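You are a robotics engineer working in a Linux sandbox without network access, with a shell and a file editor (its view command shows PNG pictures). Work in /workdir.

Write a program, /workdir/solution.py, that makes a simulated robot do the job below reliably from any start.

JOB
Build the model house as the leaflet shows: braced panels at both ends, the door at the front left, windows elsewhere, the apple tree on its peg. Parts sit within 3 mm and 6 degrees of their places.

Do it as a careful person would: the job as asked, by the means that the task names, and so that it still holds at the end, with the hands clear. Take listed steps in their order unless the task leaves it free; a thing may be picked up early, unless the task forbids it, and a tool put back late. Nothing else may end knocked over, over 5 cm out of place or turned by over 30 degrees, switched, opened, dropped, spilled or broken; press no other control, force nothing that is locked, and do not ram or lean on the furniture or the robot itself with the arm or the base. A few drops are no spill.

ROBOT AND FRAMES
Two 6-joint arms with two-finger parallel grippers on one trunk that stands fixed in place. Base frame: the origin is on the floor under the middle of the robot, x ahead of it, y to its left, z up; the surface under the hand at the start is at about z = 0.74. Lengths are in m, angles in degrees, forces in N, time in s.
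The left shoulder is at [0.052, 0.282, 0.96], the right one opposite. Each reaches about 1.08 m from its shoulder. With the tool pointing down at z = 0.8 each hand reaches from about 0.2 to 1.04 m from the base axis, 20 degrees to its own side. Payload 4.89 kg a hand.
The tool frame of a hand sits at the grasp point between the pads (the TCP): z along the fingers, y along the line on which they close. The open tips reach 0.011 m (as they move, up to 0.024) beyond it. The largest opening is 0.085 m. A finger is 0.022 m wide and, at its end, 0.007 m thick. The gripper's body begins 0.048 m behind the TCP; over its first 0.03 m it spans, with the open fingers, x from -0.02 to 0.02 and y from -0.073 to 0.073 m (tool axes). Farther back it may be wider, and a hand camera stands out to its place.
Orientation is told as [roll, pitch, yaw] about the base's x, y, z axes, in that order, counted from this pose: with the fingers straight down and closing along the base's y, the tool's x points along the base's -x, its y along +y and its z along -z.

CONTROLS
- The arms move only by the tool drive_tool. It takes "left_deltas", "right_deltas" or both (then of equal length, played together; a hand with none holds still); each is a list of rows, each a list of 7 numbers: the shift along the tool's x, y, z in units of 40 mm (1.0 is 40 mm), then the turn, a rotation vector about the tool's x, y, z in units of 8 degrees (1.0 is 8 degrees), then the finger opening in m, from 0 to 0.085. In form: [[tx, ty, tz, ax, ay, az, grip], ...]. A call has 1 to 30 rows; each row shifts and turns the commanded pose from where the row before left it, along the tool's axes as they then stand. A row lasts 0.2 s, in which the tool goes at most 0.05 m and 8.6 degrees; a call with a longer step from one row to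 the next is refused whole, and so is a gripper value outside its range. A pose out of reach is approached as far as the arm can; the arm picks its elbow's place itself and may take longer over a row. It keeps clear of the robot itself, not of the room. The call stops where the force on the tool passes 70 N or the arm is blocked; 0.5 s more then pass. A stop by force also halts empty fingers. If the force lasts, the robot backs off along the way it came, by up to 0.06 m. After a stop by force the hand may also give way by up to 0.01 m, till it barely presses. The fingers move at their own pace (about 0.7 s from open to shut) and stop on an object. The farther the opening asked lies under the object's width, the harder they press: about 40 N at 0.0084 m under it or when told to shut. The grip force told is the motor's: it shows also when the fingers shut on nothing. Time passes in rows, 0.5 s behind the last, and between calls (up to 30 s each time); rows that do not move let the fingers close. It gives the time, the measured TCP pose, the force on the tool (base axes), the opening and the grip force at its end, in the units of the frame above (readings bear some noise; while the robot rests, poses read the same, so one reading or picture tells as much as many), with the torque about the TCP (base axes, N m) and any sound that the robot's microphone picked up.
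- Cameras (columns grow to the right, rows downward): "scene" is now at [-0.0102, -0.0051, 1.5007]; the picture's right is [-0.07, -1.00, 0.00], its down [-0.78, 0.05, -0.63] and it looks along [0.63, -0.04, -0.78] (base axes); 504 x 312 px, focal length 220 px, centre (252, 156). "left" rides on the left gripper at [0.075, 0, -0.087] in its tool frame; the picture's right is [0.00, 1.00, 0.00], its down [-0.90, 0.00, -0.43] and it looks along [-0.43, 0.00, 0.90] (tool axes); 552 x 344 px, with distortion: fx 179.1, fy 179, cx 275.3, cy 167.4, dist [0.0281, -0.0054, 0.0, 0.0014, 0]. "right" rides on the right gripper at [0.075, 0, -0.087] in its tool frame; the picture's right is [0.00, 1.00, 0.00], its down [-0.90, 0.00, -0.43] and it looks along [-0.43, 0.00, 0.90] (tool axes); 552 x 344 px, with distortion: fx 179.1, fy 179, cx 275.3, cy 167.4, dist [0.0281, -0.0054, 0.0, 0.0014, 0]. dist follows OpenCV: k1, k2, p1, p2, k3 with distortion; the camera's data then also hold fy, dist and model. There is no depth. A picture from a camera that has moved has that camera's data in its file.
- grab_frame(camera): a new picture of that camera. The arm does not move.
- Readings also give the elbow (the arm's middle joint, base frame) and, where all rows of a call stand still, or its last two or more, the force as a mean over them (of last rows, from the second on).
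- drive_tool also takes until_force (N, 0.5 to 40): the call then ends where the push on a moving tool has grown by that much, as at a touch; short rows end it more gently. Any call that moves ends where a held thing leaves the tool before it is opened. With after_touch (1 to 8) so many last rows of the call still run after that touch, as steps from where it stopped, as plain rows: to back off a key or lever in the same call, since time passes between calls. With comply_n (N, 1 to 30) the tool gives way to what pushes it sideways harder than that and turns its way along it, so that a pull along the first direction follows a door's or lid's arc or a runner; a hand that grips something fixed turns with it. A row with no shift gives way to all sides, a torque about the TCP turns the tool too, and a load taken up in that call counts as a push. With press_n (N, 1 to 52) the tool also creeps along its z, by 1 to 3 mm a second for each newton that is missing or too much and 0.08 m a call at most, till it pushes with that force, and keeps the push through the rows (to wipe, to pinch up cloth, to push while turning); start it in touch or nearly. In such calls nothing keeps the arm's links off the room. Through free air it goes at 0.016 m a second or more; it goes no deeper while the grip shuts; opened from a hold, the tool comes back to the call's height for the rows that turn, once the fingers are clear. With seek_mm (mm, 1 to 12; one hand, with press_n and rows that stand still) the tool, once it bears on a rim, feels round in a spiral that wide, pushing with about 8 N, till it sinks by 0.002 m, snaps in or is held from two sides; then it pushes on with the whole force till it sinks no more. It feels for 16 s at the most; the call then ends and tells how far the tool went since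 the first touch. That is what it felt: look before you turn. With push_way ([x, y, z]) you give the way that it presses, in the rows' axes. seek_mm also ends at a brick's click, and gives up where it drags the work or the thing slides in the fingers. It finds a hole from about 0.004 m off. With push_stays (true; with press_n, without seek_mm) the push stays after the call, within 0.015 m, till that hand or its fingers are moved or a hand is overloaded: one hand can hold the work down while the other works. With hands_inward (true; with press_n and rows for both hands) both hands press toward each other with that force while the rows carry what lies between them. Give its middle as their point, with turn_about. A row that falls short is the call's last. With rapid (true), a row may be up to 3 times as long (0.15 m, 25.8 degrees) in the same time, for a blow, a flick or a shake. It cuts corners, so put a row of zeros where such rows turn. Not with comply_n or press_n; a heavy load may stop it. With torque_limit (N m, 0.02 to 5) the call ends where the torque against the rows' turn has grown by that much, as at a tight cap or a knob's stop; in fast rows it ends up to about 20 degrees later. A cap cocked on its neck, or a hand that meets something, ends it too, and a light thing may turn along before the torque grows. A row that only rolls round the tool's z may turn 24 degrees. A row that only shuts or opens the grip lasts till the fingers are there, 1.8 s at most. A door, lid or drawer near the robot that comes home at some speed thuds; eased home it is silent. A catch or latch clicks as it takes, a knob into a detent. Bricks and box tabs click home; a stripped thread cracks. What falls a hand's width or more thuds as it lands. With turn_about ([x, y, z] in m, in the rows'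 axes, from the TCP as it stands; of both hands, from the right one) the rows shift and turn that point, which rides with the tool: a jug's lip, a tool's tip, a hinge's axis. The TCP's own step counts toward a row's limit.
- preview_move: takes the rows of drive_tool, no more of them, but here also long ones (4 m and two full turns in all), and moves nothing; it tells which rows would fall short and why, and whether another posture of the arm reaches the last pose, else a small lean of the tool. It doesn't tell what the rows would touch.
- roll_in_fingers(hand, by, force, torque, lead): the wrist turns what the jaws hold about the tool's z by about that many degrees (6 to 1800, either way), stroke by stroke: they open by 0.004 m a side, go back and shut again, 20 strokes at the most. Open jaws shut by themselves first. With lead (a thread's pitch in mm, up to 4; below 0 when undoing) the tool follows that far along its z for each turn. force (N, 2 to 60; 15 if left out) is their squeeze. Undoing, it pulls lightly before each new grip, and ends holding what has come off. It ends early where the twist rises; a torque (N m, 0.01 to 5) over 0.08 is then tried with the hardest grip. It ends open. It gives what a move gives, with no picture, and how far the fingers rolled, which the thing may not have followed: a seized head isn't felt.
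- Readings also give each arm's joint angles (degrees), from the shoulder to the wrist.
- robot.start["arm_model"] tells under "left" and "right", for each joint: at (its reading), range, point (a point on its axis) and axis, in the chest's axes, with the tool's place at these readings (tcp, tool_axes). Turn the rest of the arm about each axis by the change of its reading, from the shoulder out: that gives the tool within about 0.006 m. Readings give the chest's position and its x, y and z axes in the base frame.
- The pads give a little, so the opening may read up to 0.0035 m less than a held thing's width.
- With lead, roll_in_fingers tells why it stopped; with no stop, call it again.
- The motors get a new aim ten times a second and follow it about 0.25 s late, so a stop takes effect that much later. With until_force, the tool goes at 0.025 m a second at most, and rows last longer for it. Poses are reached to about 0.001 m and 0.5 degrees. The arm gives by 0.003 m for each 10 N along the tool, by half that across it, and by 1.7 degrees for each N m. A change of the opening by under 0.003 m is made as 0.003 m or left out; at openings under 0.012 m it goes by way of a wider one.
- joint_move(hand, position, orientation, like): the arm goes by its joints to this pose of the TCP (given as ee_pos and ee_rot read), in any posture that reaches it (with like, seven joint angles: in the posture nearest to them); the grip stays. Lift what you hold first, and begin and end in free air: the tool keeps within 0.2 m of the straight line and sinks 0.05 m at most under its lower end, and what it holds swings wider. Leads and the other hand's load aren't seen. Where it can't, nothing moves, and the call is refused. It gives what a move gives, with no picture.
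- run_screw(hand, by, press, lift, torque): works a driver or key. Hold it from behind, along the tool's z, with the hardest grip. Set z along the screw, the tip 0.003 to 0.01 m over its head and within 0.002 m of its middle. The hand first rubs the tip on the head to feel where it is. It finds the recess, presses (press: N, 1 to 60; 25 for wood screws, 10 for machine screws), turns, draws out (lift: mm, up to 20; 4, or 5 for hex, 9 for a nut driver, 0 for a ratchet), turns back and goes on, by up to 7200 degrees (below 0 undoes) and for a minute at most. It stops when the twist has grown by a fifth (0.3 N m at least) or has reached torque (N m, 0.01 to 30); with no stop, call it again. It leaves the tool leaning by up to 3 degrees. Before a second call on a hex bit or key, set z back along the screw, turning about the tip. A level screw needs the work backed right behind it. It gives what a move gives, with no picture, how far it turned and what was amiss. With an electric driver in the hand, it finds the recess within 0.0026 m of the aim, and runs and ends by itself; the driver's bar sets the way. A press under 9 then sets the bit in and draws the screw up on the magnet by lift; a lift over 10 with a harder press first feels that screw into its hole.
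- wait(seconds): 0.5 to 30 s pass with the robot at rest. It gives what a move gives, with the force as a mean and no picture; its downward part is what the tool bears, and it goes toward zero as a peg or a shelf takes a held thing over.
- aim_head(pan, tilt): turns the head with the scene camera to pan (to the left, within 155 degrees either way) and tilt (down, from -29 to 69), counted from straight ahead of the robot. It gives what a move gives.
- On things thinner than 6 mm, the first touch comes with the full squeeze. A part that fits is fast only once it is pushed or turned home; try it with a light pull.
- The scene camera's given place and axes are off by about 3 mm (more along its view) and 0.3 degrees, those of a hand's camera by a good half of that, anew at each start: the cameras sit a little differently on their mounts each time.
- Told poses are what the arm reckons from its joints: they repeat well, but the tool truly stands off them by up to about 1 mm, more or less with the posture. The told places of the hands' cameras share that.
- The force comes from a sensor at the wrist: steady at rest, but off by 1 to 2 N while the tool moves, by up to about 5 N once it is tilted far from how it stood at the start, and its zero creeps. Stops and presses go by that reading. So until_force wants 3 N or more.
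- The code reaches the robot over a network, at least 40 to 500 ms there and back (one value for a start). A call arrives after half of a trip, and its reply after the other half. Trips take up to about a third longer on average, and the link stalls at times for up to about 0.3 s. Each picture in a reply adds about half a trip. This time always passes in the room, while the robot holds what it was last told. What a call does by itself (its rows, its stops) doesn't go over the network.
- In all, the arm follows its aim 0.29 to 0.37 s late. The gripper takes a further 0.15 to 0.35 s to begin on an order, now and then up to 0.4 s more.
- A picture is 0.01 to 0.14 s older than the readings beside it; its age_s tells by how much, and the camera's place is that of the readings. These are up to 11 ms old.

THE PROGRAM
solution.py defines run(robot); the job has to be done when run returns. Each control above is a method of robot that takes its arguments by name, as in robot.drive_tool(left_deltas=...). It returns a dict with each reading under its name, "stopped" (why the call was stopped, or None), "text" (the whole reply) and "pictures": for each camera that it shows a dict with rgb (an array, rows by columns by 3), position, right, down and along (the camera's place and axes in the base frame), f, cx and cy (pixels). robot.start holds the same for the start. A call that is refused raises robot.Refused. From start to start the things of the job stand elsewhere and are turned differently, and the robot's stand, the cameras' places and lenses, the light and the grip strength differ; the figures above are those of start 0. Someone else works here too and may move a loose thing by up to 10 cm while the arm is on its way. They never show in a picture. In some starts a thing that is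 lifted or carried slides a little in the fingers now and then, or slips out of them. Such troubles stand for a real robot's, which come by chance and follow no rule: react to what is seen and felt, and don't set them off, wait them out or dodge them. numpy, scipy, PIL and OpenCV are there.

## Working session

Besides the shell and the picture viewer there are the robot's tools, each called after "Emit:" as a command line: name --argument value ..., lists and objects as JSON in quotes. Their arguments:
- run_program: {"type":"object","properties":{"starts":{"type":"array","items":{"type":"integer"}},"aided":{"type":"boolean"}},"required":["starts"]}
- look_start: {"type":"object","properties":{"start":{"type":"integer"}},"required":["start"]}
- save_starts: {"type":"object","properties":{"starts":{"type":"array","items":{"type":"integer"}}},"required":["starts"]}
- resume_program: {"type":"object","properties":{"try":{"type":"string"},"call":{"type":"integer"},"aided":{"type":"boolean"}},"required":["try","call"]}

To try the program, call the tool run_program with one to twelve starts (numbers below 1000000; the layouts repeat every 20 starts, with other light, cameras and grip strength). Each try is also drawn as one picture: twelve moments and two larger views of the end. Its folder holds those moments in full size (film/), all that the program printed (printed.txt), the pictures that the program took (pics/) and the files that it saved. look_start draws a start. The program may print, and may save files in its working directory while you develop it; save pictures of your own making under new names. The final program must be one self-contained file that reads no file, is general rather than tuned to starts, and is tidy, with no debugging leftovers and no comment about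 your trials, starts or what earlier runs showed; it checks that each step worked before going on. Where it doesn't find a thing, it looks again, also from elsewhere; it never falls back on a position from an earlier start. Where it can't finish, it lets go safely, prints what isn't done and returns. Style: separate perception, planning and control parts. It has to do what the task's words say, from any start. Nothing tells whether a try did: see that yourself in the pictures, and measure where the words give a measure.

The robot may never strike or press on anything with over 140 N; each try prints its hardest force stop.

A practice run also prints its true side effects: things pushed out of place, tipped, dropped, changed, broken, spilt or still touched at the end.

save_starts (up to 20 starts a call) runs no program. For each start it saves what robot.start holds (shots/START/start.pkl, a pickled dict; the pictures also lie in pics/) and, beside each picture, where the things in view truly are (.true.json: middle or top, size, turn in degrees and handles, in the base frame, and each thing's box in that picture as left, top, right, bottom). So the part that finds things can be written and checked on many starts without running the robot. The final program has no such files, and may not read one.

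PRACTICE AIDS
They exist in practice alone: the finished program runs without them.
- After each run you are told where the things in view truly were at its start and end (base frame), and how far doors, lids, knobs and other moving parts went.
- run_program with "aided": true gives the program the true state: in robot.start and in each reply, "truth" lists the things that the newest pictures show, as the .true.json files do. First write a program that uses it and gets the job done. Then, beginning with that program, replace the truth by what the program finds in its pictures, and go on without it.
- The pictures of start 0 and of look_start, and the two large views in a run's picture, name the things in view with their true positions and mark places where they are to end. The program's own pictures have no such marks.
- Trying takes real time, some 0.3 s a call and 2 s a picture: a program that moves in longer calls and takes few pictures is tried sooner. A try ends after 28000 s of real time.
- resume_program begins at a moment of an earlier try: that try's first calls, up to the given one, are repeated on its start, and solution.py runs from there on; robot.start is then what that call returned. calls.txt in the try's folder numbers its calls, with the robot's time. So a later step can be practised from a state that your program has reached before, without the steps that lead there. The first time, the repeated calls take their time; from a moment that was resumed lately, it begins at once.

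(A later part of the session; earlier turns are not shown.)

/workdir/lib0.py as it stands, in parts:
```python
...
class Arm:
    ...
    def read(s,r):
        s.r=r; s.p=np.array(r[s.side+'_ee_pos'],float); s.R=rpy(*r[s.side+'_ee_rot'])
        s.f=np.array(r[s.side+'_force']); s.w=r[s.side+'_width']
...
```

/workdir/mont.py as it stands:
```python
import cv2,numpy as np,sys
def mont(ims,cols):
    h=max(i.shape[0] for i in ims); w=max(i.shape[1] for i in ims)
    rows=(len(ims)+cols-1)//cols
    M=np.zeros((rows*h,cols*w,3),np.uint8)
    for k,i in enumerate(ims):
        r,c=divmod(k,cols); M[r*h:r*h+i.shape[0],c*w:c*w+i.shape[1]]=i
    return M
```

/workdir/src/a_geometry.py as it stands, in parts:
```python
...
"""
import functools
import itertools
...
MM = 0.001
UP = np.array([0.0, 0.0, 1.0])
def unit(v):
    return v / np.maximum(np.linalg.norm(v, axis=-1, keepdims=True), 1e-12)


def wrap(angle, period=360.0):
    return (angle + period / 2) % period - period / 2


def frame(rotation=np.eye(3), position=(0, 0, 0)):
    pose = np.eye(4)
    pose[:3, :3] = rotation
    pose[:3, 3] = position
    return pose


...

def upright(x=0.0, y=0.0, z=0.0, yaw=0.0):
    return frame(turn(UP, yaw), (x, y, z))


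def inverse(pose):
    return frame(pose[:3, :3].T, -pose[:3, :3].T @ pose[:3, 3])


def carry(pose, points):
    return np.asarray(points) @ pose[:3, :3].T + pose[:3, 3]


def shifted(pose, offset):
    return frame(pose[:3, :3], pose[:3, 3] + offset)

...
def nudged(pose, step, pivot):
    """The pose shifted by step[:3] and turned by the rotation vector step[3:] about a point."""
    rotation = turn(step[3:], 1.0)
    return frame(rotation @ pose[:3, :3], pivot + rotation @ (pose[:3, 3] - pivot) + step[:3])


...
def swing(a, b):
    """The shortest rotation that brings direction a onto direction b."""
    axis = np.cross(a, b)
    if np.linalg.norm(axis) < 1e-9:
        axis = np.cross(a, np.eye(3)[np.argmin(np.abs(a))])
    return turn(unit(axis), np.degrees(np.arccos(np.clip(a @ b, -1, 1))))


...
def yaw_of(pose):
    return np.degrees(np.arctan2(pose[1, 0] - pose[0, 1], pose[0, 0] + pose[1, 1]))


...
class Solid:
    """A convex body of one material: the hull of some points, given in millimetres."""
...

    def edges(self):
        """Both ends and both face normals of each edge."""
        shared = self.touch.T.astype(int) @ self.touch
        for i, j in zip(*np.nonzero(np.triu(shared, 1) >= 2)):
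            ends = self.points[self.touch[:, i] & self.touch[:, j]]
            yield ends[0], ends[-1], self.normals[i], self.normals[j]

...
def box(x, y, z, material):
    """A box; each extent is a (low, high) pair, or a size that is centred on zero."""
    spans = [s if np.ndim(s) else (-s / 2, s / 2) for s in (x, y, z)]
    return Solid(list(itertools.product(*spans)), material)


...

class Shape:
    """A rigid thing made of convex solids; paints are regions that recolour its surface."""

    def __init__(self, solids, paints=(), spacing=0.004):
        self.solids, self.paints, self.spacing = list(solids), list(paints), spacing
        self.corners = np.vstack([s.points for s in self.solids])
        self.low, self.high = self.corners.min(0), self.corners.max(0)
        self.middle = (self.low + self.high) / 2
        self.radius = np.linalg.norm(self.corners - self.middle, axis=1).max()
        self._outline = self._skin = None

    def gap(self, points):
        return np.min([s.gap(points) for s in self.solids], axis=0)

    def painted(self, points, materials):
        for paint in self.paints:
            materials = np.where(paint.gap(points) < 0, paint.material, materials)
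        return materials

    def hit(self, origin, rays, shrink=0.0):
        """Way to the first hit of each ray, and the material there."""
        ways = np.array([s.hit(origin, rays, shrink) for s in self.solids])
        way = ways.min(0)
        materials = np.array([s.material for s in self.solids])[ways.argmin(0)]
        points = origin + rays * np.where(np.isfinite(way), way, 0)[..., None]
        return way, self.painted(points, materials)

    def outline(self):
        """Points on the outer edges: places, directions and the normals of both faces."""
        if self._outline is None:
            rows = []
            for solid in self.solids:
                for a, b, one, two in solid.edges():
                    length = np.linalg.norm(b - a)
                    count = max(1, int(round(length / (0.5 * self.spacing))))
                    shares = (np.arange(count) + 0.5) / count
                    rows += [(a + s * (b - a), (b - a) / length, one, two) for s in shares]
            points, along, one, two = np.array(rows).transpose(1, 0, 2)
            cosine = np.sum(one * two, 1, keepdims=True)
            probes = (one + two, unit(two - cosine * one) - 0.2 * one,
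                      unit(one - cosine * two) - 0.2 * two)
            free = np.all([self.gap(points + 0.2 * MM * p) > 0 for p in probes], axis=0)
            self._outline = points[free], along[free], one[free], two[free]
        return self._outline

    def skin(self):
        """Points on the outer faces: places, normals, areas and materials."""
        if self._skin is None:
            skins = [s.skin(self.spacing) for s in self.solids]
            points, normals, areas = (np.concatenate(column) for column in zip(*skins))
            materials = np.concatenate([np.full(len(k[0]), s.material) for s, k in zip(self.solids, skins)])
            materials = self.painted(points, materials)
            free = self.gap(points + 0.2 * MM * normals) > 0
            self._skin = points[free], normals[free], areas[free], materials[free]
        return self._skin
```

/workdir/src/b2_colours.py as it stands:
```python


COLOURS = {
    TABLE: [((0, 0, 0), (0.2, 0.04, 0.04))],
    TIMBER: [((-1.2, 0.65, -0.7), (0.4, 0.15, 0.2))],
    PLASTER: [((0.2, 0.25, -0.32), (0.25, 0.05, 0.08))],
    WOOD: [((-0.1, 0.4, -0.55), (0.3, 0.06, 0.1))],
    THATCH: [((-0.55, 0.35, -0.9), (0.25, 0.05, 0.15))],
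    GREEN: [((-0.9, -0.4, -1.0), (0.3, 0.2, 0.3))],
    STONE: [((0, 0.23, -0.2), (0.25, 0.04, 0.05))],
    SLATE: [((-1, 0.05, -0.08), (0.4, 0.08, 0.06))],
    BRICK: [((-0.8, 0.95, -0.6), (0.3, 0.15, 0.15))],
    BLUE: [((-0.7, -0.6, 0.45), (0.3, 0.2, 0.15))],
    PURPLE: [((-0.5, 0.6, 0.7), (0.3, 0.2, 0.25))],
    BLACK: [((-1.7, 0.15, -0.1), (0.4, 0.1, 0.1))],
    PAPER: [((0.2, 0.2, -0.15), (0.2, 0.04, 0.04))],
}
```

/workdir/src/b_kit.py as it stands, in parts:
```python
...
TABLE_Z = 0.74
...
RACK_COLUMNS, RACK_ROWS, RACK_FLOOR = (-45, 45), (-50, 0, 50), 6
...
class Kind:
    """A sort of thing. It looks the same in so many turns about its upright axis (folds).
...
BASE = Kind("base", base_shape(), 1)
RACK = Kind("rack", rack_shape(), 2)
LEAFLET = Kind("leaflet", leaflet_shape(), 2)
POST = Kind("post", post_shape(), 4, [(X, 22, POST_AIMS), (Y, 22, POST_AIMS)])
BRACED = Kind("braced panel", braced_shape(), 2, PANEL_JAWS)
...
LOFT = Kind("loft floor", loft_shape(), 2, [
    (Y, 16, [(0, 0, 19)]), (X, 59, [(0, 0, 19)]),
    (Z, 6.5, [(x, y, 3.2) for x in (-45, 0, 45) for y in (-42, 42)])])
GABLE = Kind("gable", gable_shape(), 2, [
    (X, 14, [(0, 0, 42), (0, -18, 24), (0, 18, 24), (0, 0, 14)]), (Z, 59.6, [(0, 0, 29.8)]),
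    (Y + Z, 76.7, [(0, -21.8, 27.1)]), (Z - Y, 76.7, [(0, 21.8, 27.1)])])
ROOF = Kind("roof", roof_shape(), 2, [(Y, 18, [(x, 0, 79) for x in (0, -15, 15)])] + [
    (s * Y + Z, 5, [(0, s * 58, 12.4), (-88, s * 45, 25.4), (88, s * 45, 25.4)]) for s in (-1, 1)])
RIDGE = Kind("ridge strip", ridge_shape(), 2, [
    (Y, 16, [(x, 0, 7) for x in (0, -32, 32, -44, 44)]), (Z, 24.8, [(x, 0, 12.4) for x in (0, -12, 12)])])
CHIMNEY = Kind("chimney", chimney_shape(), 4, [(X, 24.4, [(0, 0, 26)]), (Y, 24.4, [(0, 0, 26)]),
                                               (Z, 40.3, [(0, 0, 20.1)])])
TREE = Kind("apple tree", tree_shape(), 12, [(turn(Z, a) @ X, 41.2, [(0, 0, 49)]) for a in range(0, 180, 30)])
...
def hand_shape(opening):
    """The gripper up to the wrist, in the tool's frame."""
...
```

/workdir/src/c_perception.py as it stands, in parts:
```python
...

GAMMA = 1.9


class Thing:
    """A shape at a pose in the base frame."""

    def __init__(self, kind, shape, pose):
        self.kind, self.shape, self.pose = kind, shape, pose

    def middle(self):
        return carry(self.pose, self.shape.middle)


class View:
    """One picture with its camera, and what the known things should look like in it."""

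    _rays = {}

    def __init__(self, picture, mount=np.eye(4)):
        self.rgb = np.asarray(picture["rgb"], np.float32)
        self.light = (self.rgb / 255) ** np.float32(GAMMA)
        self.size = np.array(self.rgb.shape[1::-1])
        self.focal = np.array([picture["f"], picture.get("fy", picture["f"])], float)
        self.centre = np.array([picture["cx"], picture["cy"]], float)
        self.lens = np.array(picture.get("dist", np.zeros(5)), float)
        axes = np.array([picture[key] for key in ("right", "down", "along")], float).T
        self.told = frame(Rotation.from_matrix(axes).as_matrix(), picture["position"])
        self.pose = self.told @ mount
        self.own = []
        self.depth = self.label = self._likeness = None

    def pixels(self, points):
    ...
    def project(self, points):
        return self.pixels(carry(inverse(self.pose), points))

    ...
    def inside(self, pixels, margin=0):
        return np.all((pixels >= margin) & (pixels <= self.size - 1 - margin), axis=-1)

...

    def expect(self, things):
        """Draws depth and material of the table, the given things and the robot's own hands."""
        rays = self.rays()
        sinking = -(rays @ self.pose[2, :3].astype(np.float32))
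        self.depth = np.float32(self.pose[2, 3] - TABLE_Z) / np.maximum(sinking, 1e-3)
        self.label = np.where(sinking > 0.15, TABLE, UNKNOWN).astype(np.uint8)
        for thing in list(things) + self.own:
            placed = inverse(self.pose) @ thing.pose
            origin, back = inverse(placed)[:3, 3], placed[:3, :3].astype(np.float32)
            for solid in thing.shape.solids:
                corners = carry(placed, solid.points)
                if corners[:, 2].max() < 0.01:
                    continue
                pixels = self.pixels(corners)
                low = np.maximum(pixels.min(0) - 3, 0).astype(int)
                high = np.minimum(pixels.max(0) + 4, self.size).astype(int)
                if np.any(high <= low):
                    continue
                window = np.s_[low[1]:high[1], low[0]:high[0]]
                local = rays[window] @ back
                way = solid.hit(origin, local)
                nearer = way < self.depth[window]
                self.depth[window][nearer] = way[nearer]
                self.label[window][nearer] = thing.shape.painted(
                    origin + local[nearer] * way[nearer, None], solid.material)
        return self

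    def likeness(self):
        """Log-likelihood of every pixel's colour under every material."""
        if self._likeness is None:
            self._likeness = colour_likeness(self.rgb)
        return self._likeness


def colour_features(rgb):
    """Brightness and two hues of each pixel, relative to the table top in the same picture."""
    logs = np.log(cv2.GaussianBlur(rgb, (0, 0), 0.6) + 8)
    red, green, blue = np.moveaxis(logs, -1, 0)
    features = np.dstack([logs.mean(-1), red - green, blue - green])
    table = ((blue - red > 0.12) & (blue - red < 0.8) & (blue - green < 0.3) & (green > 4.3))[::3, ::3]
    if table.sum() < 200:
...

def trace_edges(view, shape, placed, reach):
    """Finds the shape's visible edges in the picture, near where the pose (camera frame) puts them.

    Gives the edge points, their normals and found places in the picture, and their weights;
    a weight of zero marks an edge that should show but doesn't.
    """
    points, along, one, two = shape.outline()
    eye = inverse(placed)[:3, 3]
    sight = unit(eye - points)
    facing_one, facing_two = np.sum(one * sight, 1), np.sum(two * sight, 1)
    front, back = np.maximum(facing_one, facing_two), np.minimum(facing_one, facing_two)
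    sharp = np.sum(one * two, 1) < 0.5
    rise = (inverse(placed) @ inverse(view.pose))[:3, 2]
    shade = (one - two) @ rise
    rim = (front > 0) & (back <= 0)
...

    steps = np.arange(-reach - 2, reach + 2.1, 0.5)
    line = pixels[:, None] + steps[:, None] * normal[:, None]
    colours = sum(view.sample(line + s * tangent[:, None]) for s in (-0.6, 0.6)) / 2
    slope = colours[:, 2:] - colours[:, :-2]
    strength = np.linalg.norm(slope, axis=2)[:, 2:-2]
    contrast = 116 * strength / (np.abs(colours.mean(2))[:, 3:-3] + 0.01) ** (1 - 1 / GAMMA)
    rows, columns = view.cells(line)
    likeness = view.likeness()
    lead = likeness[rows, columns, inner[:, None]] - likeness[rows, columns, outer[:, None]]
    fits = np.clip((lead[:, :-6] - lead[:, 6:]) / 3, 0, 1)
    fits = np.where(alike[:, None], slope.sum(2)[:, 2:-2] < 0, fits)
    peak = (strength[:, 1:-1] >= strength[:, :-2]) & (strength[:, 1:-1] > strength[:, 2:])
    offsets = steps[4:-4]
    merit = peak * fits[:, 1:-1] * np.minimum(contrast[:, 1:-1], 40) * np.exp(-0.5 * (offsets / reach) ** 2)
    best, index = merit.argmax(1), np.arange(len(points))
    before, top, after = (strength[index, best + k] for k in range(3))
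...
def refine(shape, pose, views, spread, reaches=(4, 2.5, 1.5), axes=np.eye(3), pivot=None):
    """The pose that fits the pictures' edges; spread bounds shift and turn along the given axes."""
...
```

View /workdir/v/a.png

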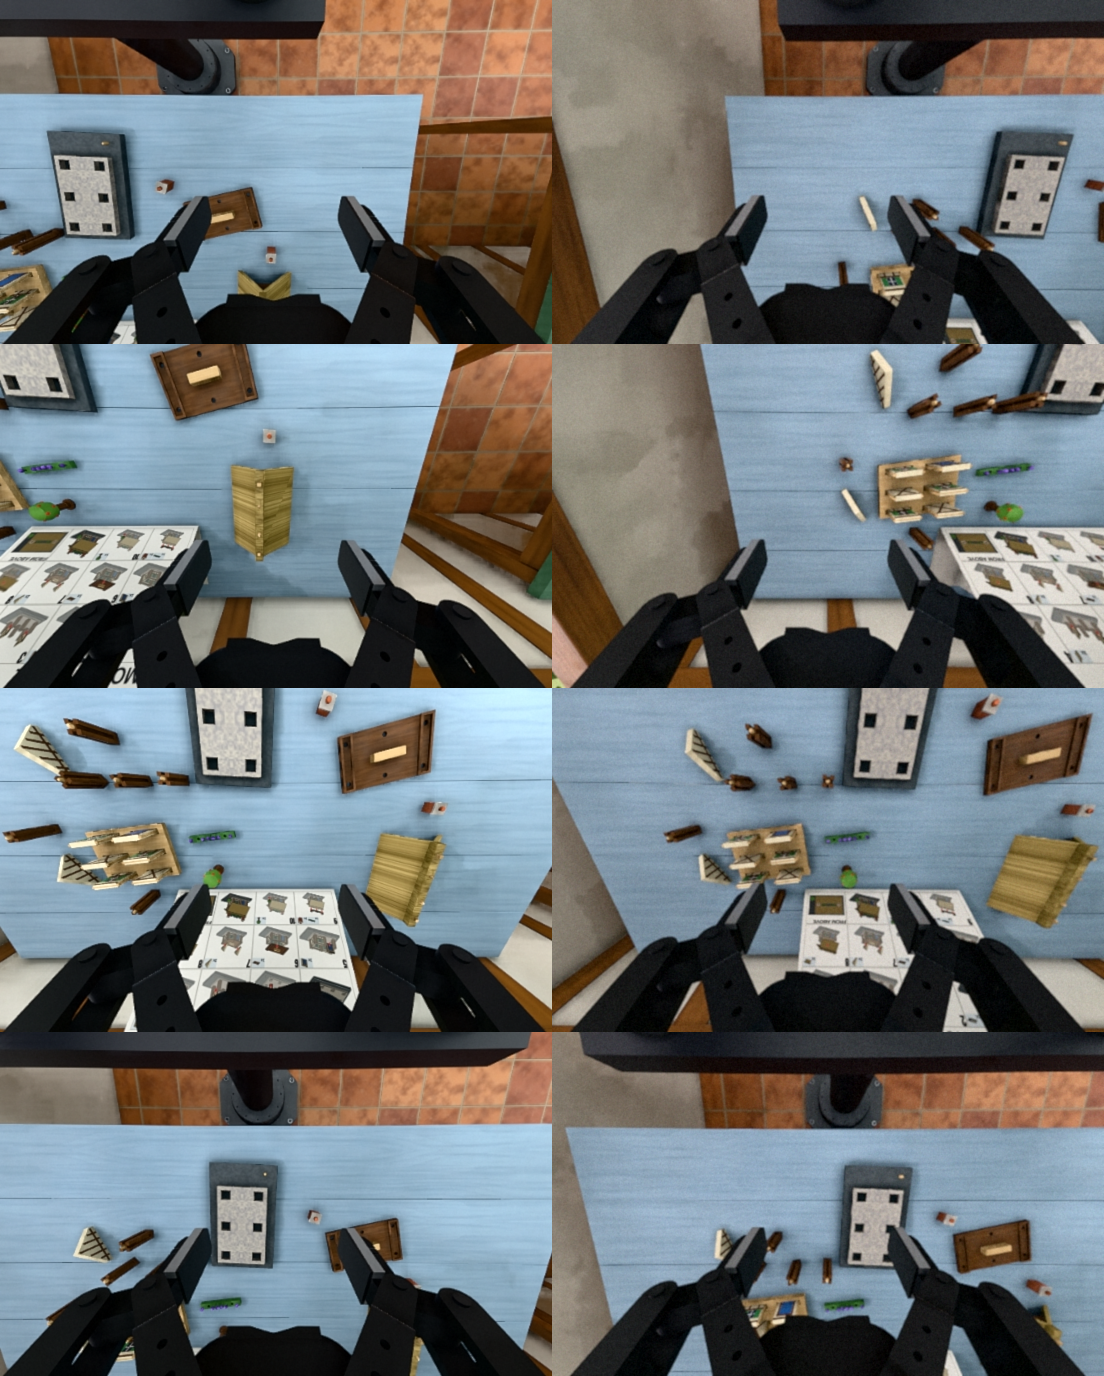

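```bash
cd /workdir; python - <<'E'
s=open('src/a_geometry.py').read()
s=s.replace('''def upright(''','''def turns(vectors):
    """Rotation matrices of many rotation vectors."""
    return Rotation.from_rotvec(vectors, degrees=True).as_matrix()


def frames(rotations, positions):
    poses = np.tile(np.eye(4), (len(rotations), 1, 1))
    poses[:, :3, :3], poses[:, :3, 3] = rotations, positions
    return poses


def upright(''')
s=s.replace('''def carry(pose, points):
    return np.asarray(points) @ pose[:3, :3].T + pose[:3, 3]
''','''def carry(pose, points):
    """Points moved by a pose, or by each of many poses."""
    points = np.asarray(points)
    shift = pose[..., :3, 3] if points.ndim == 1 else pose[..., None, :3, 3]
    return points @ np.swapaxes(pose[..., :3, :3], -1, -2) + shift
''')
old=s[s.index('class Shape:'):]
new='''class Shape:
    """A rigid thing made of convex solids; paints are regions that recolour its surface."""

    def __init__(self, solids, paints=(), spacing=0.004):
        self.solids, self.paints, self.spacing = list(solids), list(paints), spacing
        self.corners = np.vstack([s.points for s in self.solids])
        self.low, self.high = self.corners.min(0), self.corners.max(0)
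        self.middle = (self.low + self.high) / 2
        self.radius = np.linalg.norm(self.corners - self.middle, axis=1).max()

    def gap(self, points):
        return np.min([s.gap(points) for s in self.solids], axis=0)

    def painted(self, points, materials):
        for paint in self.paints:
            materials = np.where(paint.gap(points) < 0, paint.material, materials)
        return materials

    def hit(self, origin, rays, shrink=0.0):
        """Way to the first hit of each ray, and the material there."""
        ways = np.array([s.hit(origin, rays, shrink) for s in self.solids])
        way = ways.min(0)
        materials = np.array([s.material for s in self.solids])[ways.argmin(0)]
        points = origin + rays * np.where(np.isfinite(way), way, 0)[..., None]
        return way, self.painted(points, materials)

    @functools.cached_property
    def outline(self):
        """Points on the outer edges: places, directions and the normals of both faces."""
        rows = []
        for solid in self.solids:
            for a, b, one, two in solid.edges():
                length = np.linalg.norm(b - a)
                count = max(1, int(round(length / (0.5 * self.spacing))))
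                shares = (np.arange(count) + 0.5) / count
                rows += [(a + s * (b - a), (b - a) / length, one, two) for s in shares]
        points, along, one, two = np.array(rows).transpose(1, 0, 2)
        cosine = np.sum(one * two, 1, keepdims=True)
        probes = (one + two, unit(two - cosine * one) - 0.2 * one, unit(one - cosine * two) - 0.2 * two)
        free = np.all([self.gap(points + 0.2 * MM * p) > 0 for p in probes], axis=0)
        return points[free], along[free], one[free], two[free]

    @functools.cached_property
    def skin(self):
        """Points on the open faces, in shuffled order: places, normals, areas and materials."""
        skins = [s.skin(self.spacing) for s in self.solids]
        points, normals, areas = (np.concatenate(column) for column in zip(*skins))
        materials = np.concatenate([np.full(len(k[0]), s.material) for s, k in zip(self.solids, skins)])
        free = np.all([self.gap(points + d * MM * normals) > 0 for d in (0.2, 3, 8, 17, 26)], axis=0)
        order = np.random.default_rng(0).permutation(np.flatnonzero(free))
        return points[order], normals[order], areas[order], self.painted(points, materials)[order]

    @functools.cached_property
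    def cloud(self):
        """Points on all corners, edges and faces, for collision tests."""
        points = np.vstack([self.corners, self.outline[0], self.skin[0]])
        return points[np.unique(np.rint(points / (0.75 * self.spacing)), axis=0, return_index=True)[1]]

    @functools.cached_property
    def balance(self):
        """The centre of mass."""
        volumes = [ConvexHull(s.points).volume for s in self.solids]
        return np.average([s.centroid() for s in self.solids], axis=0, weights=volumes)

    @functools.cached_property
    def rests(self):
        """The poses in which it can lie on the plane z = 0, the upright one first."""
        hull = Solid(self.corners / MM, None)
        poses = [np.eye(4)]
        for normal, offset in zip(hull.normals, hull.offsets):
            below = self.balance + normal * (offset - normal @ self.balance)
            if normal[2] > -0.999 and hull.gap(below) < 1e-6:
                poses.append(frame(swing(normal, -UP), UP * offset))
        return np.array(poses)


class Relief:
    """A map of the highest surface above each point of the table, to the millimetre."""

    ORIGIN, SIZE = np.array([0.0, -1.0]), np.array([1400, 2000])

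    def __init__(self, things, level):
        self.heights = np.full(self.SIZE, level, np.float32)
        for thing in things:
            for solid in thing.shape.solids:
                self.add(solid, thing.pose)

    def add(self, solid, pose):
        cells = (carry(pose, solid.points)[:, :2] - self.ORIGIN) / MM
        low = np.clip(cells.min(0), 0, self.SIZE).astype(int)
        high = np.clip(cells.max(0) + 2, 0, self.SIZE).astype(int)
        x, y = (np.float32(o + MM * np.arange(a, b)) for o, a, b in zip(self.ORIGIN, low, high))
        top, bottom = np.inf, -np.inf
        for normal, offset in zip(solid.normals @ pose[:3, :3].T, solid.offsets):
            nx, ny, nz, room = np.float32([*normal, offset + normal @ pose[:3, 3]])
            level = (room - nx * x[:, None] - ny * y) / (nz if abs(nz) > 1e-4 else np.copysign(1e-4, nz))
            top, bottom = (top, np.maximum(bottom, level)) if np.signbit(nz) else (np.minimum(top, level), bottom)
        window = self.heights[low[0]:high[0], low[1]:high[1]]
        np.maximum(window, np.where(top >= bottom, top, 0), out=window)

    def widened(self, margin):
        """The same map with everything on it broader by a margin."""
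        size = 2 * round(margin / MM) + 1
        wider = copy.copy(self)
        wider.heights = cv2.dilate(self.heights, np.ones((size, size), np.uint8))
        return wider

    def level(self, points):
        cells = np.clip(np.rint((points[..., :2] - self.ORIGIN) / MM).astype(int), 0, self.SIZE - 1)
        return self.heights[cells[..., 0], cells[..., 1]]

    def clearance(self, points):
        """How far a set of points, or each of many sets, could sink before it touches."""
        return (points[..., 2] - self.level(points)).min(-1)
'''
s=s.replace(old,new)
s=s.replace('''    def edges(self):''','''    def centroid(self):
        inner = self.points.mean(0)
        corners = self.points[ConvexHull(self.points).simplices] - inner
        return inner + np.average(corners.sum(1) / 4, axis=0, weights=np.abs(np.linalg.det(corners)))

    def edges(self):''')
s=s.replace('import functools','import copy\nimport functools')
open('src/a_geometry.py','w').write(s)

s=open('src/c_perception.py').read()
s=s.replace('shape.outline()','shape.outline').replace('view.likeness()','view.likeness')
old=s[s.index('class Thing:'):s.index('class View:')]
s=s.replace(old,'''class Thing:
    """Something of a kind at a pose in the base frame; it may ride on a carrier."""

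    def __init__(self, kind, pose, carrier=None):
        self.kind, self.shape, self.pose, self.carrier = kind, kind.shape, pose, carrier

    def middle(self):
        return carry(self.pose, self.shape.middle)


''')
s=s.replace("def __init__(self, picture, mount=np.eye(4)):","def __init__(self, picture, mount, own):")
s=s.replace('''        self.own = []
        self.depth = self.label = self._likeness = None
''','''        self.own = own
        self.likeness = colour_likeness(self.rgb)
        self.best = self.likeness.max(-1)
        self.depth = self.label = self._bar = None
''')
old=s[s.index('    def expect(self'):s.index('def trace_edges')]
new='''    def expect(self, things):
        """Draws the depth and material that the given things and the robot itself should show."""
        self.depth = np.full(self.rgb.shape[:2], 3, np.float32)
        self.label = np.full(self.rgb.shape[:2], UNKNOWN, np.uint8)
        for thing in list(things) + self.own:
            self.draw(thing)
        return self

    def draw(self, thing):
        self._bar = None
        placed = inverse(self.pose) @ thing.pose
        origin, back = inverse(placed)[:3, 3], placed[:3, :3].astype(np.float32)
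        for solid in thing.shape.solids:
            corners = carry(placed, solid.points)
            if corners[:, 2].max() < 0.01:
                continue
            pixels = self.pixels(corners)
            margin = 3 + 0.05 * np.ptp(pixels, axis=0).max()
            low = np.maximum(pixels.min(0) - margin, 0).astype(int)
            high = np.minimum(pixels.max(0) + margin + 1, self.size).astype(int)
            if np.any(high <= low):
                continue
            window = np.s_[low[1]:high[1], low[0]:high[0]]
            local = self.rays()[window] @ back
            way = solid.hit(origin, local)
            nearer = way < self.depth[window]
            self.depth[window][nearer] = way[nearer]
            self.label[window][nearer] = thing.shape.painted(
                origin + local[nearer] * way[nearer, None], solid.material)

    def bar(self):
        """The likeness that a material must beat at each pixel to count as something new there."""
        if self._bar is None:
            self._bar = self.best - DOUBT
            for shift in ((0, 0), (2, 0), (-2, 0), (0, 2), (0, -2)):
                label = np.roll(self.label, shift, (0, 1))
                known = np.take_along_axis(self.likeness, label[..., None], 2)[..., 0]
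                self._bar = np.maximum(self._bar, np.where(label >= PAPER, self.best, known))
        return self._bar


def colour_features(rgb):
    """Brightness and two hues of each pixel, relative to the table top in the same picture."""
    logs = np.log(cv2.GaussianBlur(rgb, (0, 0), 0.6) + 8)
    red, green, blue = np.moveaxis(logs, -1, 0)
    features = np.dstack([(red + green + blue) / 3, red - green, blue - green])
    table = ((blue - red > 0.12) & (blue - red < 0.8) & (blue - green < 0.3) & (green > 4.3))[::3, ::3]
    if table.sum() < 200:
        return features - np.float32([5.05, -0.17, 0.11])
    return features - np.median(features[::3, ::3][table], axis=0)


@functools.cache
def colour_table():
    """Log-likelihood of every material on a grid of colour features."""
    axes = [np.float32(low + step * np.arange(count)) for low, step, count in COLOUR_GRID]
    table = np.full([len(a) for a in axes] + [UNKNOWN + 1], -6, np.float32)
    for material, tones in COLOURS.items():
        density = np.exp(-6)
        for share, mean, spread in tones:
            far = sum(((a - m) / s) ** 2 for a, m, s in zip(np.ix_(*axes), mean, spread))
            density = density + 0.07 * share / np.prod(spread) * (1 + far / 6) ** -4.5
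        table[..., material] = np.log(density)
    return table


def colour_likeness(rgb):
    """Log-likelihood of every pixel's colour under every material."""
    low, step, count = np.float32(COLOUR_GRID).T
    cells = np.clip((colour_features(rgb) - low) / step + 0.5, 0, count - 1).astype(int)
    return colour_table()[cells[..., 0], cells[..., 1], cells[..., 2]]


'''
s=s.replace(old,new)
s=s.replace('GAMMA = 1.9\n','''GAMMA = 1.9
DOUBT = 2.5
COLOUR_GRID = ((-3.0, 0.1, 40), (-1.1, 0.03, 100), (-2.1, 0.03, 110))
''')
open('src/c_perception.py','w').write(s)

import re
s=open('src/b2_colours.py').read()
s=s.replace('[((','[(1, (')
open('src/b2_colours.py','w').write(s)
E
cat > src/c2_search.py <<'E'


def judge(shape, poses, views, new=True, patches=120):
    """Weighs many poses of a shape by the colours at which they put its faces.

    Gives the evidence and the amount in sight, both in units of one full, clear sight of the
    shape. With new, colours that the known things explain anyway count for nothing.
    """
    points, normals, areas, materials = (column[:patches] for column in shape.skin)
    areas = np.float32(4 * areas / areas.sum())
    points, normals = np.float32(points), np.float32(normals)
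    evidence = sight = 0
    for view in views:
        placed = np.float32(inverse(view.pose) @ poses)
        spots = carry(placed, points)
        facing = -np.sum(normals @ np.swapaxes(placed[..., :3, :3], -1, -2) * unit(spots), -1)
        pixels = view.pixels(spots)
        rows, columns = view.cells(pixels)
        shown = view.inside(pixels) & (spots[..., 2] > 0.02) & (spots[..., 2] < view.depth[rows, columns] + 0.006)
        weights = areas * np.maximum(facing, 0) * shown
        bar = view.bar()[rows, columns] if new else view.best[rows, columns] - DOUBT
        gains = np.clip((view.likeness[rows, columns, materials] - bar) / DOUBT, -1, 1)
        evidence, sight = evidence + (weights * gains).sum(-1), sight + weights.sum(-1)
    return evidence, sight


def guesses(shape, rests, views, count, rng):
    """Random poses that put a face of the shape on an unexplained pixel of that face's colour."""
    points, normals, areas, materials = shape.skin
    marks = []
    for view in views:
        for material in np.unique(materials):
            gain = cv2.blur(np.clip(view.likeness[..., material] - view.bar(), -DOUBT, DOUBT), (3, 3))
            rows, columns = np.nonzero((gain > 0.5 * DOUBT) & (view.depth < 1.2))
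            rays = view.rays()[rows, columns] * view.depth[rows, columns, None]
            marks.append(np.column_stack([carry(view.pose, rays), np.tile(view.pose[:3, 3], (len(rows), 1)),
                                          np.full(len(rows), material)]))
    marks = np.vstack(marks)
    poses = [np.zeros((0, 4, 4))]
    for material in np.unique(marks[:, 6]):
        own, fitting = np.flatnonzero(materials == material), marks[marks[:, 6] == material]
        number = int(3 * count * areas[own].sum() / areas.sum())
        patch, mark = rng.choice(own, number), rng.choice(fitting, number)
        lying = frames(turns(np.outer(rng.uniform(-180, 180, number), UP)), 0) @ rng.choice(rests, number)
        spot = np.einsum("nij,nj->ni", lying[:, :3, :3], points[patch]) + lying[:, :3, 3]
        to_eye = unit(mark[:, 3:6] - mark[:, :3])
        lying[:, :3, 3] += mark[:, :3] + to_eye * spot[:, 2:] / np.maximum(to_eye[:, 2:], 0.2) - spot
        poses.append(lying[np.einsum("nij,nj,ni->n", lying[:, :3, :3], normals[patch], to_eye) > 0.2])
    return np.concatenate(poses)


def distinct(shape, poses, merits, count):
    """The best poses, leaving out those that lie close to a better one."""
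    middles, chosen = carry(poses, shape.middle), []
    free = np.ones(len(poses), bool)
    while free.any() and len(chosen) < count:
        best = np.flatnonzero(free)[merits[free].argmax()]
        chosen.append(best)
        cosine = (np.sum(poses[:, :3, :3] * poses[best, :3, :3], axis=(1, 2)) - 1) / 2
        free &= (np.linalg.norm(middles - middles[best], axis=1) > 0.3 * shape.radius) | (cosine < 0.85)
    return poses[chosen]


def climb(shape, poses, merit, spread, rng, rounds=10, tries=20, axes=np.eye(3)):
    """Improves each pose by ever smaller random steps; spread scales shift and turn along the axes."""
    index = np.arange(len(poses))
    for scale in np.geomspace(1, 0.12, rounds):
        steps = rng.normal(size=(len(poses), tries, 6)) * spread * scale
        steps[:, 0] = 0
        steps, start = steps.reshape(-1, 6), np.repeat(poses, tries, axis=0)
        rotations = turns(steps[:, 3:] @ axes.T) @ start[:, :3, :3]
        trials = frames(rotations, carry(start, shape.middle) + steps[:, :3] @ axes.T - rotations @ shape.middle)
        merits = merit(trials).reshape(len(poses), tries)
        poses = trials.reshape(len(poses), tries, 4, 4)[index, merits.argmax(1)]
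    return poses, merits.max(1)


def find_table(views):
    """The table top: the rectangle around the largest patch of its colour."""
    grid = np.dstack(np.meshgrid(np.arange(0.1, 1.4, 0.01), np.arange(-1.1, 1.1, 0.01), TABLE_Z))
    votes = 0
    for view in views:
        spots = carry(inverse(view.expect([]).pose), grid)
        pixels = view.pixels(spots)
        cells = view.cells(pixels)
        shown = view.inside(pixels) & (spots[..., 2] > 0.1) & (view.depth[cells] > spots[..., 2])
        votes = votes + shown * np.where(view.likeness[..., TABLE][cells] > view.best[cells] - 1, 1.0, -0.7)
    patch = cv2.morphologyEx(np.uint8(votes > 0), cv2.MORPH_OPEN, np.ones((5, 5), np.uint8))
    count, labels, stats, _ = cv2.connectedComponentsWithStats(patch)
    if count < 2:
        return None
    largest = labels == 1 + stats[1:, cv2.CC_STAT_AREA].argmax()
    (x, y), (length, width), yaw = cv2.minAreaRect(np.float32(grid[largest][:, :2] / MM))
    shape = Shape([box(length + 10, width + 10, (-30, 0), TABLE)])
    return Thing(Kind("table", shape, 2), upright(x * MM, y * MM, TABLE_Z, yaw))


def find_standing(kind, views, table, rng):
    """The best place for one more thing of a kind that stands upright on the table, and its evidence."""
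    shape = kind.shape

    def merit(poses):
        on_table = table.shape.gap(carry(inverse(table.pose), poses[:, :3, 3] - MM * UP)) < 0
        return np.where(on_table, judge(shape, poses, views)[0], -np.inf)

    poses = guesses(shape, shape.rests[:1], views, 1500, rng)
    if not len(poses):
        return None, 0.0, 0.0
    poses[:, 2, 3] = TABLE_Z
    step = 0.004 + 0.1 * shape.radius
    poses, merits = climb(shape, distinct(shape, poses, merit(poses), 14), merit, [step, step, 0, 0, 0, 18], rng)
    pose = poses[merits.argmax()]
    if kind.folds == 1:
        other = nudged(pose, np.array([0, 0, 0, 0, 0, 180]), pose[:3, 3])
        poses, merits = climb(shape, np.array([pose, other]), merit, [step, step, 0, 0, 0, 5], rng)
        pose = poses[merits.argmax()]
    if kind is not LEAFLET:
        pose, _ = refine(shape, pose, views, [0.004, 0.004, 0, 0, 0, 10 * (kind.folds < 12)], (3, 2, 1.5))
    return pose, *judge(shape, pose, views, patches=1500)
E
cat > dev.py <<'E'
import glob,json,pickle,time,sys
FILES=sorted(glob.glob('/workdir/src/[a-y]*.py'),key=lambda f:(f.split('/')[-1][0],f.split('/')[-1][1]!='_',f))
for _f in FILES: exec(compile(open(_f).read(),_f,'exec'))
from mont import mont
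np.set_printoptions(precision=2,suppress=True,linewidth=170)
def loadpic(base):
    p=json.load(open(base+'.json')); p['rgb']=cv2.imread(base+'.png')[:,:,::-1]; return p
_a=unit(np.array([-0.43,0,0.903])); CAMT=frame(np.array([[0,1,0],np.cross(_a,[0,1,0]),_a]).T,(0.075,0,-0.087))
def overlay(view,items,scale=3,crop=None,dots=True):
    im=cv2.resize(np.clip(view.rgb,0,255).astype(np.uint8)[:,:,::-1],None,fx=scale,fy=scale,interpolation=cv2.INTER_CUBIC)
    for shape,pose in items:
        placed=inverse(view.pose)@pose
        pts,n,found,w=trace_edges(view,shape,placed,1.5)
        px=view.pixels(carry(placed,pts))
        for p,f,ww,nn in zip(px,found,w,n):
            c=(0,255,0) if ww>0 and abs((p-f)@nn)<0.7 else (0,0,255)
            if dots: cv2.circle(im,tuple(np.rint(((p+.5)*scale-.5)*16).astype(int)),12,c,-1,cv2.LINE_AA,4)
    if crop:
        c=np.mean([view.project(carry(p,s.middle)) for s,p in items],0)
        x,y=np.clip(c-crop/2,0,view.size-crop).astype(int); im=im[y*scale:(y+crop)*scale,x*scale:(x+crop)*scale]
    return im
def V(path,mount=np.eye(4),w=None):
    p=loadpic('/workdir/runs/'+path); v=View(p,mount,[]); v.w=p.get('w',0.085) if w is None else w; v.p=p
    v.own=[Thing(Kind('hand',hand_shape(round(min(v.w,0.085),3)),1),v.told@inverse(CAMT))]; return v
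PAL=np.array([(220,170,130),(20,50,100),(170,235,250),(90,170,230),(40,160,170),(40,170,40),(170,170,190),(80,70,60),(40,70,200),(200,80,0),(200,50,160),(0,0,0),(255,255,255),(128,0,128)],np.uint8)
def truth(s,cam='scene'): return json.load(open(f'/workdir/shots/{s%20}/pics/000_{cam}.true.json'))['things']
E
cat > t_surv.py <<'E'
from dev import *
rng=np.random.default_rng(0)
RACK_SLOTS=[upright(x*MM,y*MM,RACK_FLOOR*MM) for x in RACK_COLUMNS for y in RACK_ROWS]
def moved(s,p): return Solid(carry(p,s.points)/MM,s.material)
FULL=Kind('fullrack',Shape(RACK.shape.solids+[moved(s,p) for p in RACK_SLOTS for s in BRACED.shape.solids],[box(200,200,(15,69.5),UNKNOWN)][:0]),2)
for s in map(int,sys.argv[1:]):
    t0=time.time()
    vs=[V(f'008_start{s}/{side}{k}') for side in('left','right') for k in range(4)]
    table=find_table(vs); things=[table]; print(s,'table',table.pose[:2,3],table.shape.high,yaw_of(table.pose))
    for v in vs: v.expect(things)
    T=truth(s); out=[]
    for kind,n in [(LEAFLET,1),(BASE,1),(ROOF,1),(LOFT,1),(FULL,1),(GABLE,2),(POST,6),(TREE,1),(RIDGE,1),(CHIMNEY,2)]:
        for i in range(n+(n>1)):
            p,e,si=find_standing(kind,vs,table,rng)
            if p is None: print(' none',kind.name); continue
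            th=Thing(kind,p); c=th.middle()
            d=[(np.linalg.norm(c[:2]-t['centre'][:2])*1000,wrap(yaw_of(p)-t['yaw'],360/kind.folds)) for t in T if kind.name in t['name']]
            out.append(f"{kind.name[:5]}{'+' if i==n else ''} {e:.1f}/{si:.1f} "+('e%.1f,%.0f'%min(d) if d else '(%.2f %.2f %.0f)'%(c[0],c[1],yaw_of(p))))
            if i<n:
                things.append(th)
                for v in vs: v.draw(th)
    print('  ',' | '.join(out),'t%.0f'%(time.time()-t0))
    pickle.dump([(t.kind.name,t.pose) for t in things[1:]],open(f'v/world{s}.pkl','wb'))
    cv2.imwrite(f'v/s{s}.png',mont([x for v in (vs[2],vs[5]) for x in (PAL[v.label]//2+np.uint8(v.rgb[:,:,::-1])//2,PAL[v.likeness.argmax(2)])],2))
E
python t_surv.py 5
```

```text
5 table [0.71 0.05] [0.43 0.75 0.  ] 0.0
   leafl 0.8/1.8 (0.99 0.11 -92) | base 4.8/8.2 e2.5,0 | roof 2.3/3.2 (0.84 0.43 -2) | loft  5.4/7.2 e2.8,1 | fullr 2.0/3.9 (0.79 -0.24 -83) | gable 2.4/5.5 e2.6,0 | gable 1.5/3.0 e3.4,-0 | gable+ -0.1/0.4 e373.1,-34 | post 1.8/4.6 e2.3,21 | post 1.8/4.2 e1.8,2 | post 1.2/3.1 e3.6,-11 | post 1.2/3.5 e1.0,15 | post 0.9/3.2 e3.5,-14 | post 0.4/2.9 e2.0,6 | post+ -0.6/0.6 e555.9,0 | apple 2.3/3.9 (0.83 -0.05 26) | ridge 1.3/4.4 (0.74 -0.05 97) | chimn 1.5/4.3 (0.68 0.45 86) | chimn 0.8/5.0 (0.49 0.19 73) | chimn+ 0.0/0.0 (1.06 -0.08 -104) t20
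```

View /workdir/v/s5.png

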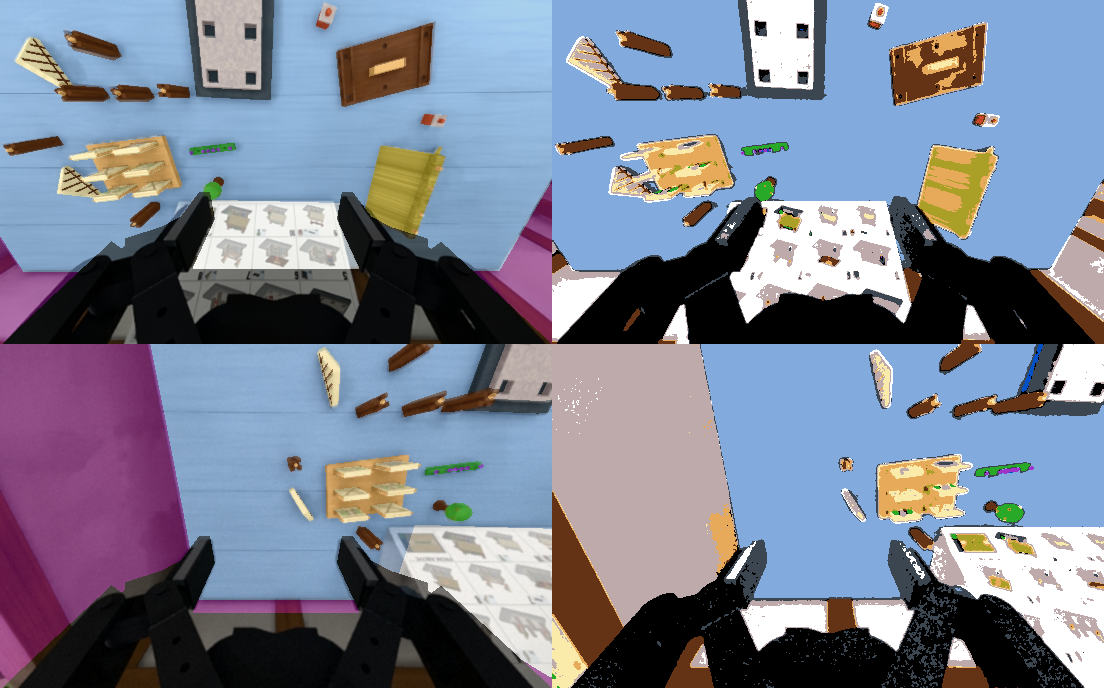

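```bash
cd /workdir; (python t_surv.py 1 2 3 > /tmp/o1 &  python t_surv.py 4 6 7 8 > /tmp/o2; wait); cat /tmp/o1 /tmp/o2
```

```text
1 table [ 0.66 -0.15] [0.75 0.43 0.  ] 90.0
   leafl 0.3/2.0 (0.97 -0.08 88) | base 5.3/8.3 e1.9,0 | roof 3.4/4.8 (0.75 0.11 -87) | loft  6.3/7.9 e2.0,-0 | fullr 2.0/4.0 (0.71 -0.41 -90) | gable 2.5/5.0 e2.2,0 | gable 2.0/4.2 e2.1,0 | gable+ -0.1/0.1 e557.4,65 | post 2.2/3.9 e2.0,1 | post 1.5/3.7 e2.1,-2 | post 1.5/2.5 e4.3,14 | post 1.1/2.8 e1.1,2 | post 0.9/2.2 e5.3,-27 | post 1.0/2.4 e1.6,-0 | post+ 0.0/0.0 e182.2,2 | apple 1.9/3.2 (0.77 -0.27 116) | ridge 2.3/4.7 (0.77 -0.07 -151) | chimn 1.6/4.4 (0.60 0.26 65) | chimn 1.6/4.4 (0.65 0.32 29) | chimn+ -0.2/0.9 (0.96 -0.33 -159) t20
2 table [0.61 0.  ] [0.74 0.42 0.  ] 90.0
   leafl 0.7/2.2 (0.93 -0.04 94) | base 4.2/6.7 e1.4,0 | roof 3.0/4.4 (0.67 0.34 -95) | loft  3.8/4.9 e1.6,-0 | fullr 2.2/4.5 (0.68 -0.25 -92) | gable 2.0/5.4 e1.9,-0 | gable 1.7/4.9 e1.1,1 | gable+ 0.1/0.4 e779.7,-24 | post 3.2/6.4 e1.6,13 | post 2.1/4.0 e1.3,-4 | post 1.4/3.4 e1.4,0 | post 1.2/3.0 e1.3,-0 | post 1.0/2.4 e1.1,-1 | post 0.7/1.9 e3.5,-27 | post+ -0.6/1.5 e586.6,42 | apple 2.6/4.8 (0.68 -0.12 -35) | ridge 2.8/6.6 (0.50 -0.10 -19) | chimn 1.0/2.6 (0.35 0.48 112) | chimn 0.5/1.9 (0.89 0.19 -41) | chimn+ 0.0/0.1 (0.69 0.43 179) t18
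3 table [ 0.66 -0.15] [0.74 0.43 0.  ] 90.0
   leafl 0.6/2.0 (0.95 -0.21 86) | base 4.5/7.4 e3.1,-1 | roof 2.9/4.5 (0.74 0.17 -89) | loft  5.1/6.2 e2.0,-0 | fullr 2.2/4.2 (0.71 -0.38 85) | gable 2.2/4.3 e3.1,-0 | gable 1.2/2.8 e1.8,-0 | gable+ -0.0/0.0 e737.3,-56 | post 2.0/3.6 e5.5,23 | post 1.5/3.3 e2.6,2 | post 1.2/2.9 e1.4,-16 | post 0.7/2.5 e4.7,31 | post 0.9/3.0 e1.1,35 | post 0.6/1.6 e4.1,3 | post+ -0.1/2.4 e567.6,-29 | apple 3.1/5.1 (0.67 -0.12 147) | ridge 3.0/5.6 (0.72 0.01 -140) | chimn 2.0/5.5 (0.52 0.06 91) | chimn 1.4/4.2 (0.62 0.28 47) | chimn+ 0.0/0.0 (0.98 -0.02 143) t18
4 table [ 0.66 -0.01] [0.43 0.75 0.  ] 0.0
   leafl 1.0/1.9 (0.98 0.07 104) | base 5.8/9.3 e2.5,0 | roof 2.8/3.9 (0.74 0.29 -90) | loft  5.4/6.9 e3.7,1 | fullr 2.4/4.6 (0.67 -0.27 -90) | gable 1.9/4.9 e4.3,-1 | gable 1.9/4.1 e4.0,1 | gable+ 0.0/0.0 e673.3,33 | post 2.0/4.0 e1.2,-21 | post 1.4/2.7 e2.6,-24 | post 1.3/2.6 e1.6,-0 | post 1.3/2.2 e2.2,0 | post 1.1/2.5 e5.0,45 | post 0.4/1.2 e3.1,-9 | post+ -0.6/3.4 e4.1,17 | apple 2.4/3.9 (0.76 0.03 115) | ridge 1.1/3.7 (0.40 0.07 -100) | chimn 1.9/4.8 (0.59 0.54 104) | chimn 1.8/4.7 (0.54 0.44 96) | chimn+ -1.6/3.8 (0.85 0.10 -167) t20
6 table [ 0.67 -0.1 ] [0.75 0.43 0.  ] 90.0
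   leafl 0.7/2.0 (0.95 -0.09 -87) | base 5.5/9.1 e1.7,0 | roof 2.9/4.3 (0.72 0.21 -88) | loft  4.6/5.9 e1.8,-0 | fullr 1.9/3.7 (0.74 -0.38 -89) | gable 2.6/5.3 e0.5,-0 | gable 2.0/4.2 e1.2,0 | gable+ -0.2/0.3 e677.3,10 | post 1.4/4.0 e1.7,25 | post 1.6/3.9 e0.9,-0 | post 1.3/3.6 e1.0,0 | post 1.3/3.6 e1.3,0 | post 0.6/2.4 e3.2,24 | post 0.9/3.3 e0.9,-2 | post+ -0.3/2.2 e255.4,-23 | apple 1.7/3.2 (0.76 -0.21 -27) | ridge 2.9/5.1 (0.77 -0.06 -7) | chimn 1.5/5.3 (0.56 0.23 41) | chimn 0.8/2.7 (0.41 0.26 111) | chimn+ -0.2/0.9 (1.01 -0.34 -166) t19
7 table [ 0.61 -0.  ] [0.43 0.75 0.  ] 0.0
   leafl 0.8/2.2 (0.93 -0.04 87) | base 3.9/6.3 e2.5,0 | roof 3.8/4.8 (0.67 0.42 -22) | loft  3.7/4.6 e1.7,-0 | fullr 2.2/4.5 (0.68 -0.28 -91) | gable 2.9/5.5 e2.8,0 | gable 2.0/4.9 e4.6,-0 | gable+ -0.0/0.0 e796.2,-25 | post 2.5/5.8 e2.0,-0 | post 1.9/4.9 e2.0,7 | post 1.0/2.6 e2.2,-1 | post 0.6/2.7 e2.1,23 | post 0.7/2.2 e6.2,-45 | post 0.8/2.2 e1.9,-1 | post+ -0.2/2.0 e342.4,33 | apple 2.8/4.9 (0.68 -0.14 -28) | ridge 3.0/7.0 (0.69 -0.02 -82) | chimn 1.7/5.8 (0.54 0.11 -163) | chimn 1.4/4.4 (0.71 0.23 98) | chimn+ 0.0/0.0 (0.72 0.42 -111) t19
8 table [ 0.66 -0.15] [0.43 0.74 0.  ] 0.0
   leafl 0.9/2.1 (0.95 -0.07 88) | base 4.8/8.4 e1.3,-0 | roof 3.5/5.2 (0.69 0.14 -76) | loft  5.6/7.6 e3.4,0 | fullr 2.0/4.1 (0.71 -0.40 90) | gable 2.4/5.0 e2.5,-0 | gable 1.1/3.5 e1.5,0 | gable+ -0.0/0.1 e738.6,52 | post 1.4/4.4 e1.8,-1 | post 1.2/3.2 e2.9,-28 | post 0.7/3.1 e7.8,43 | post 0.5/2.5 e2.1,-1 | post 0.8/3.0 e2.2,-0 | post 0.6/2.4 e5.2,-2 | post+ -0.3/2.4 e375.7,41 | apple 1.7/3.5 (0.76 -0.22 -155) | ridge 1.9/4.7 (0.42 -0.09 -27) | chimn 1.1/4.7 (0.47 0.03 120) | chimn 1.1/4.0 (0.54 0.26 135) | chimn+ -0.3/1.1 (0.89 -0.31 -140) t18
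```

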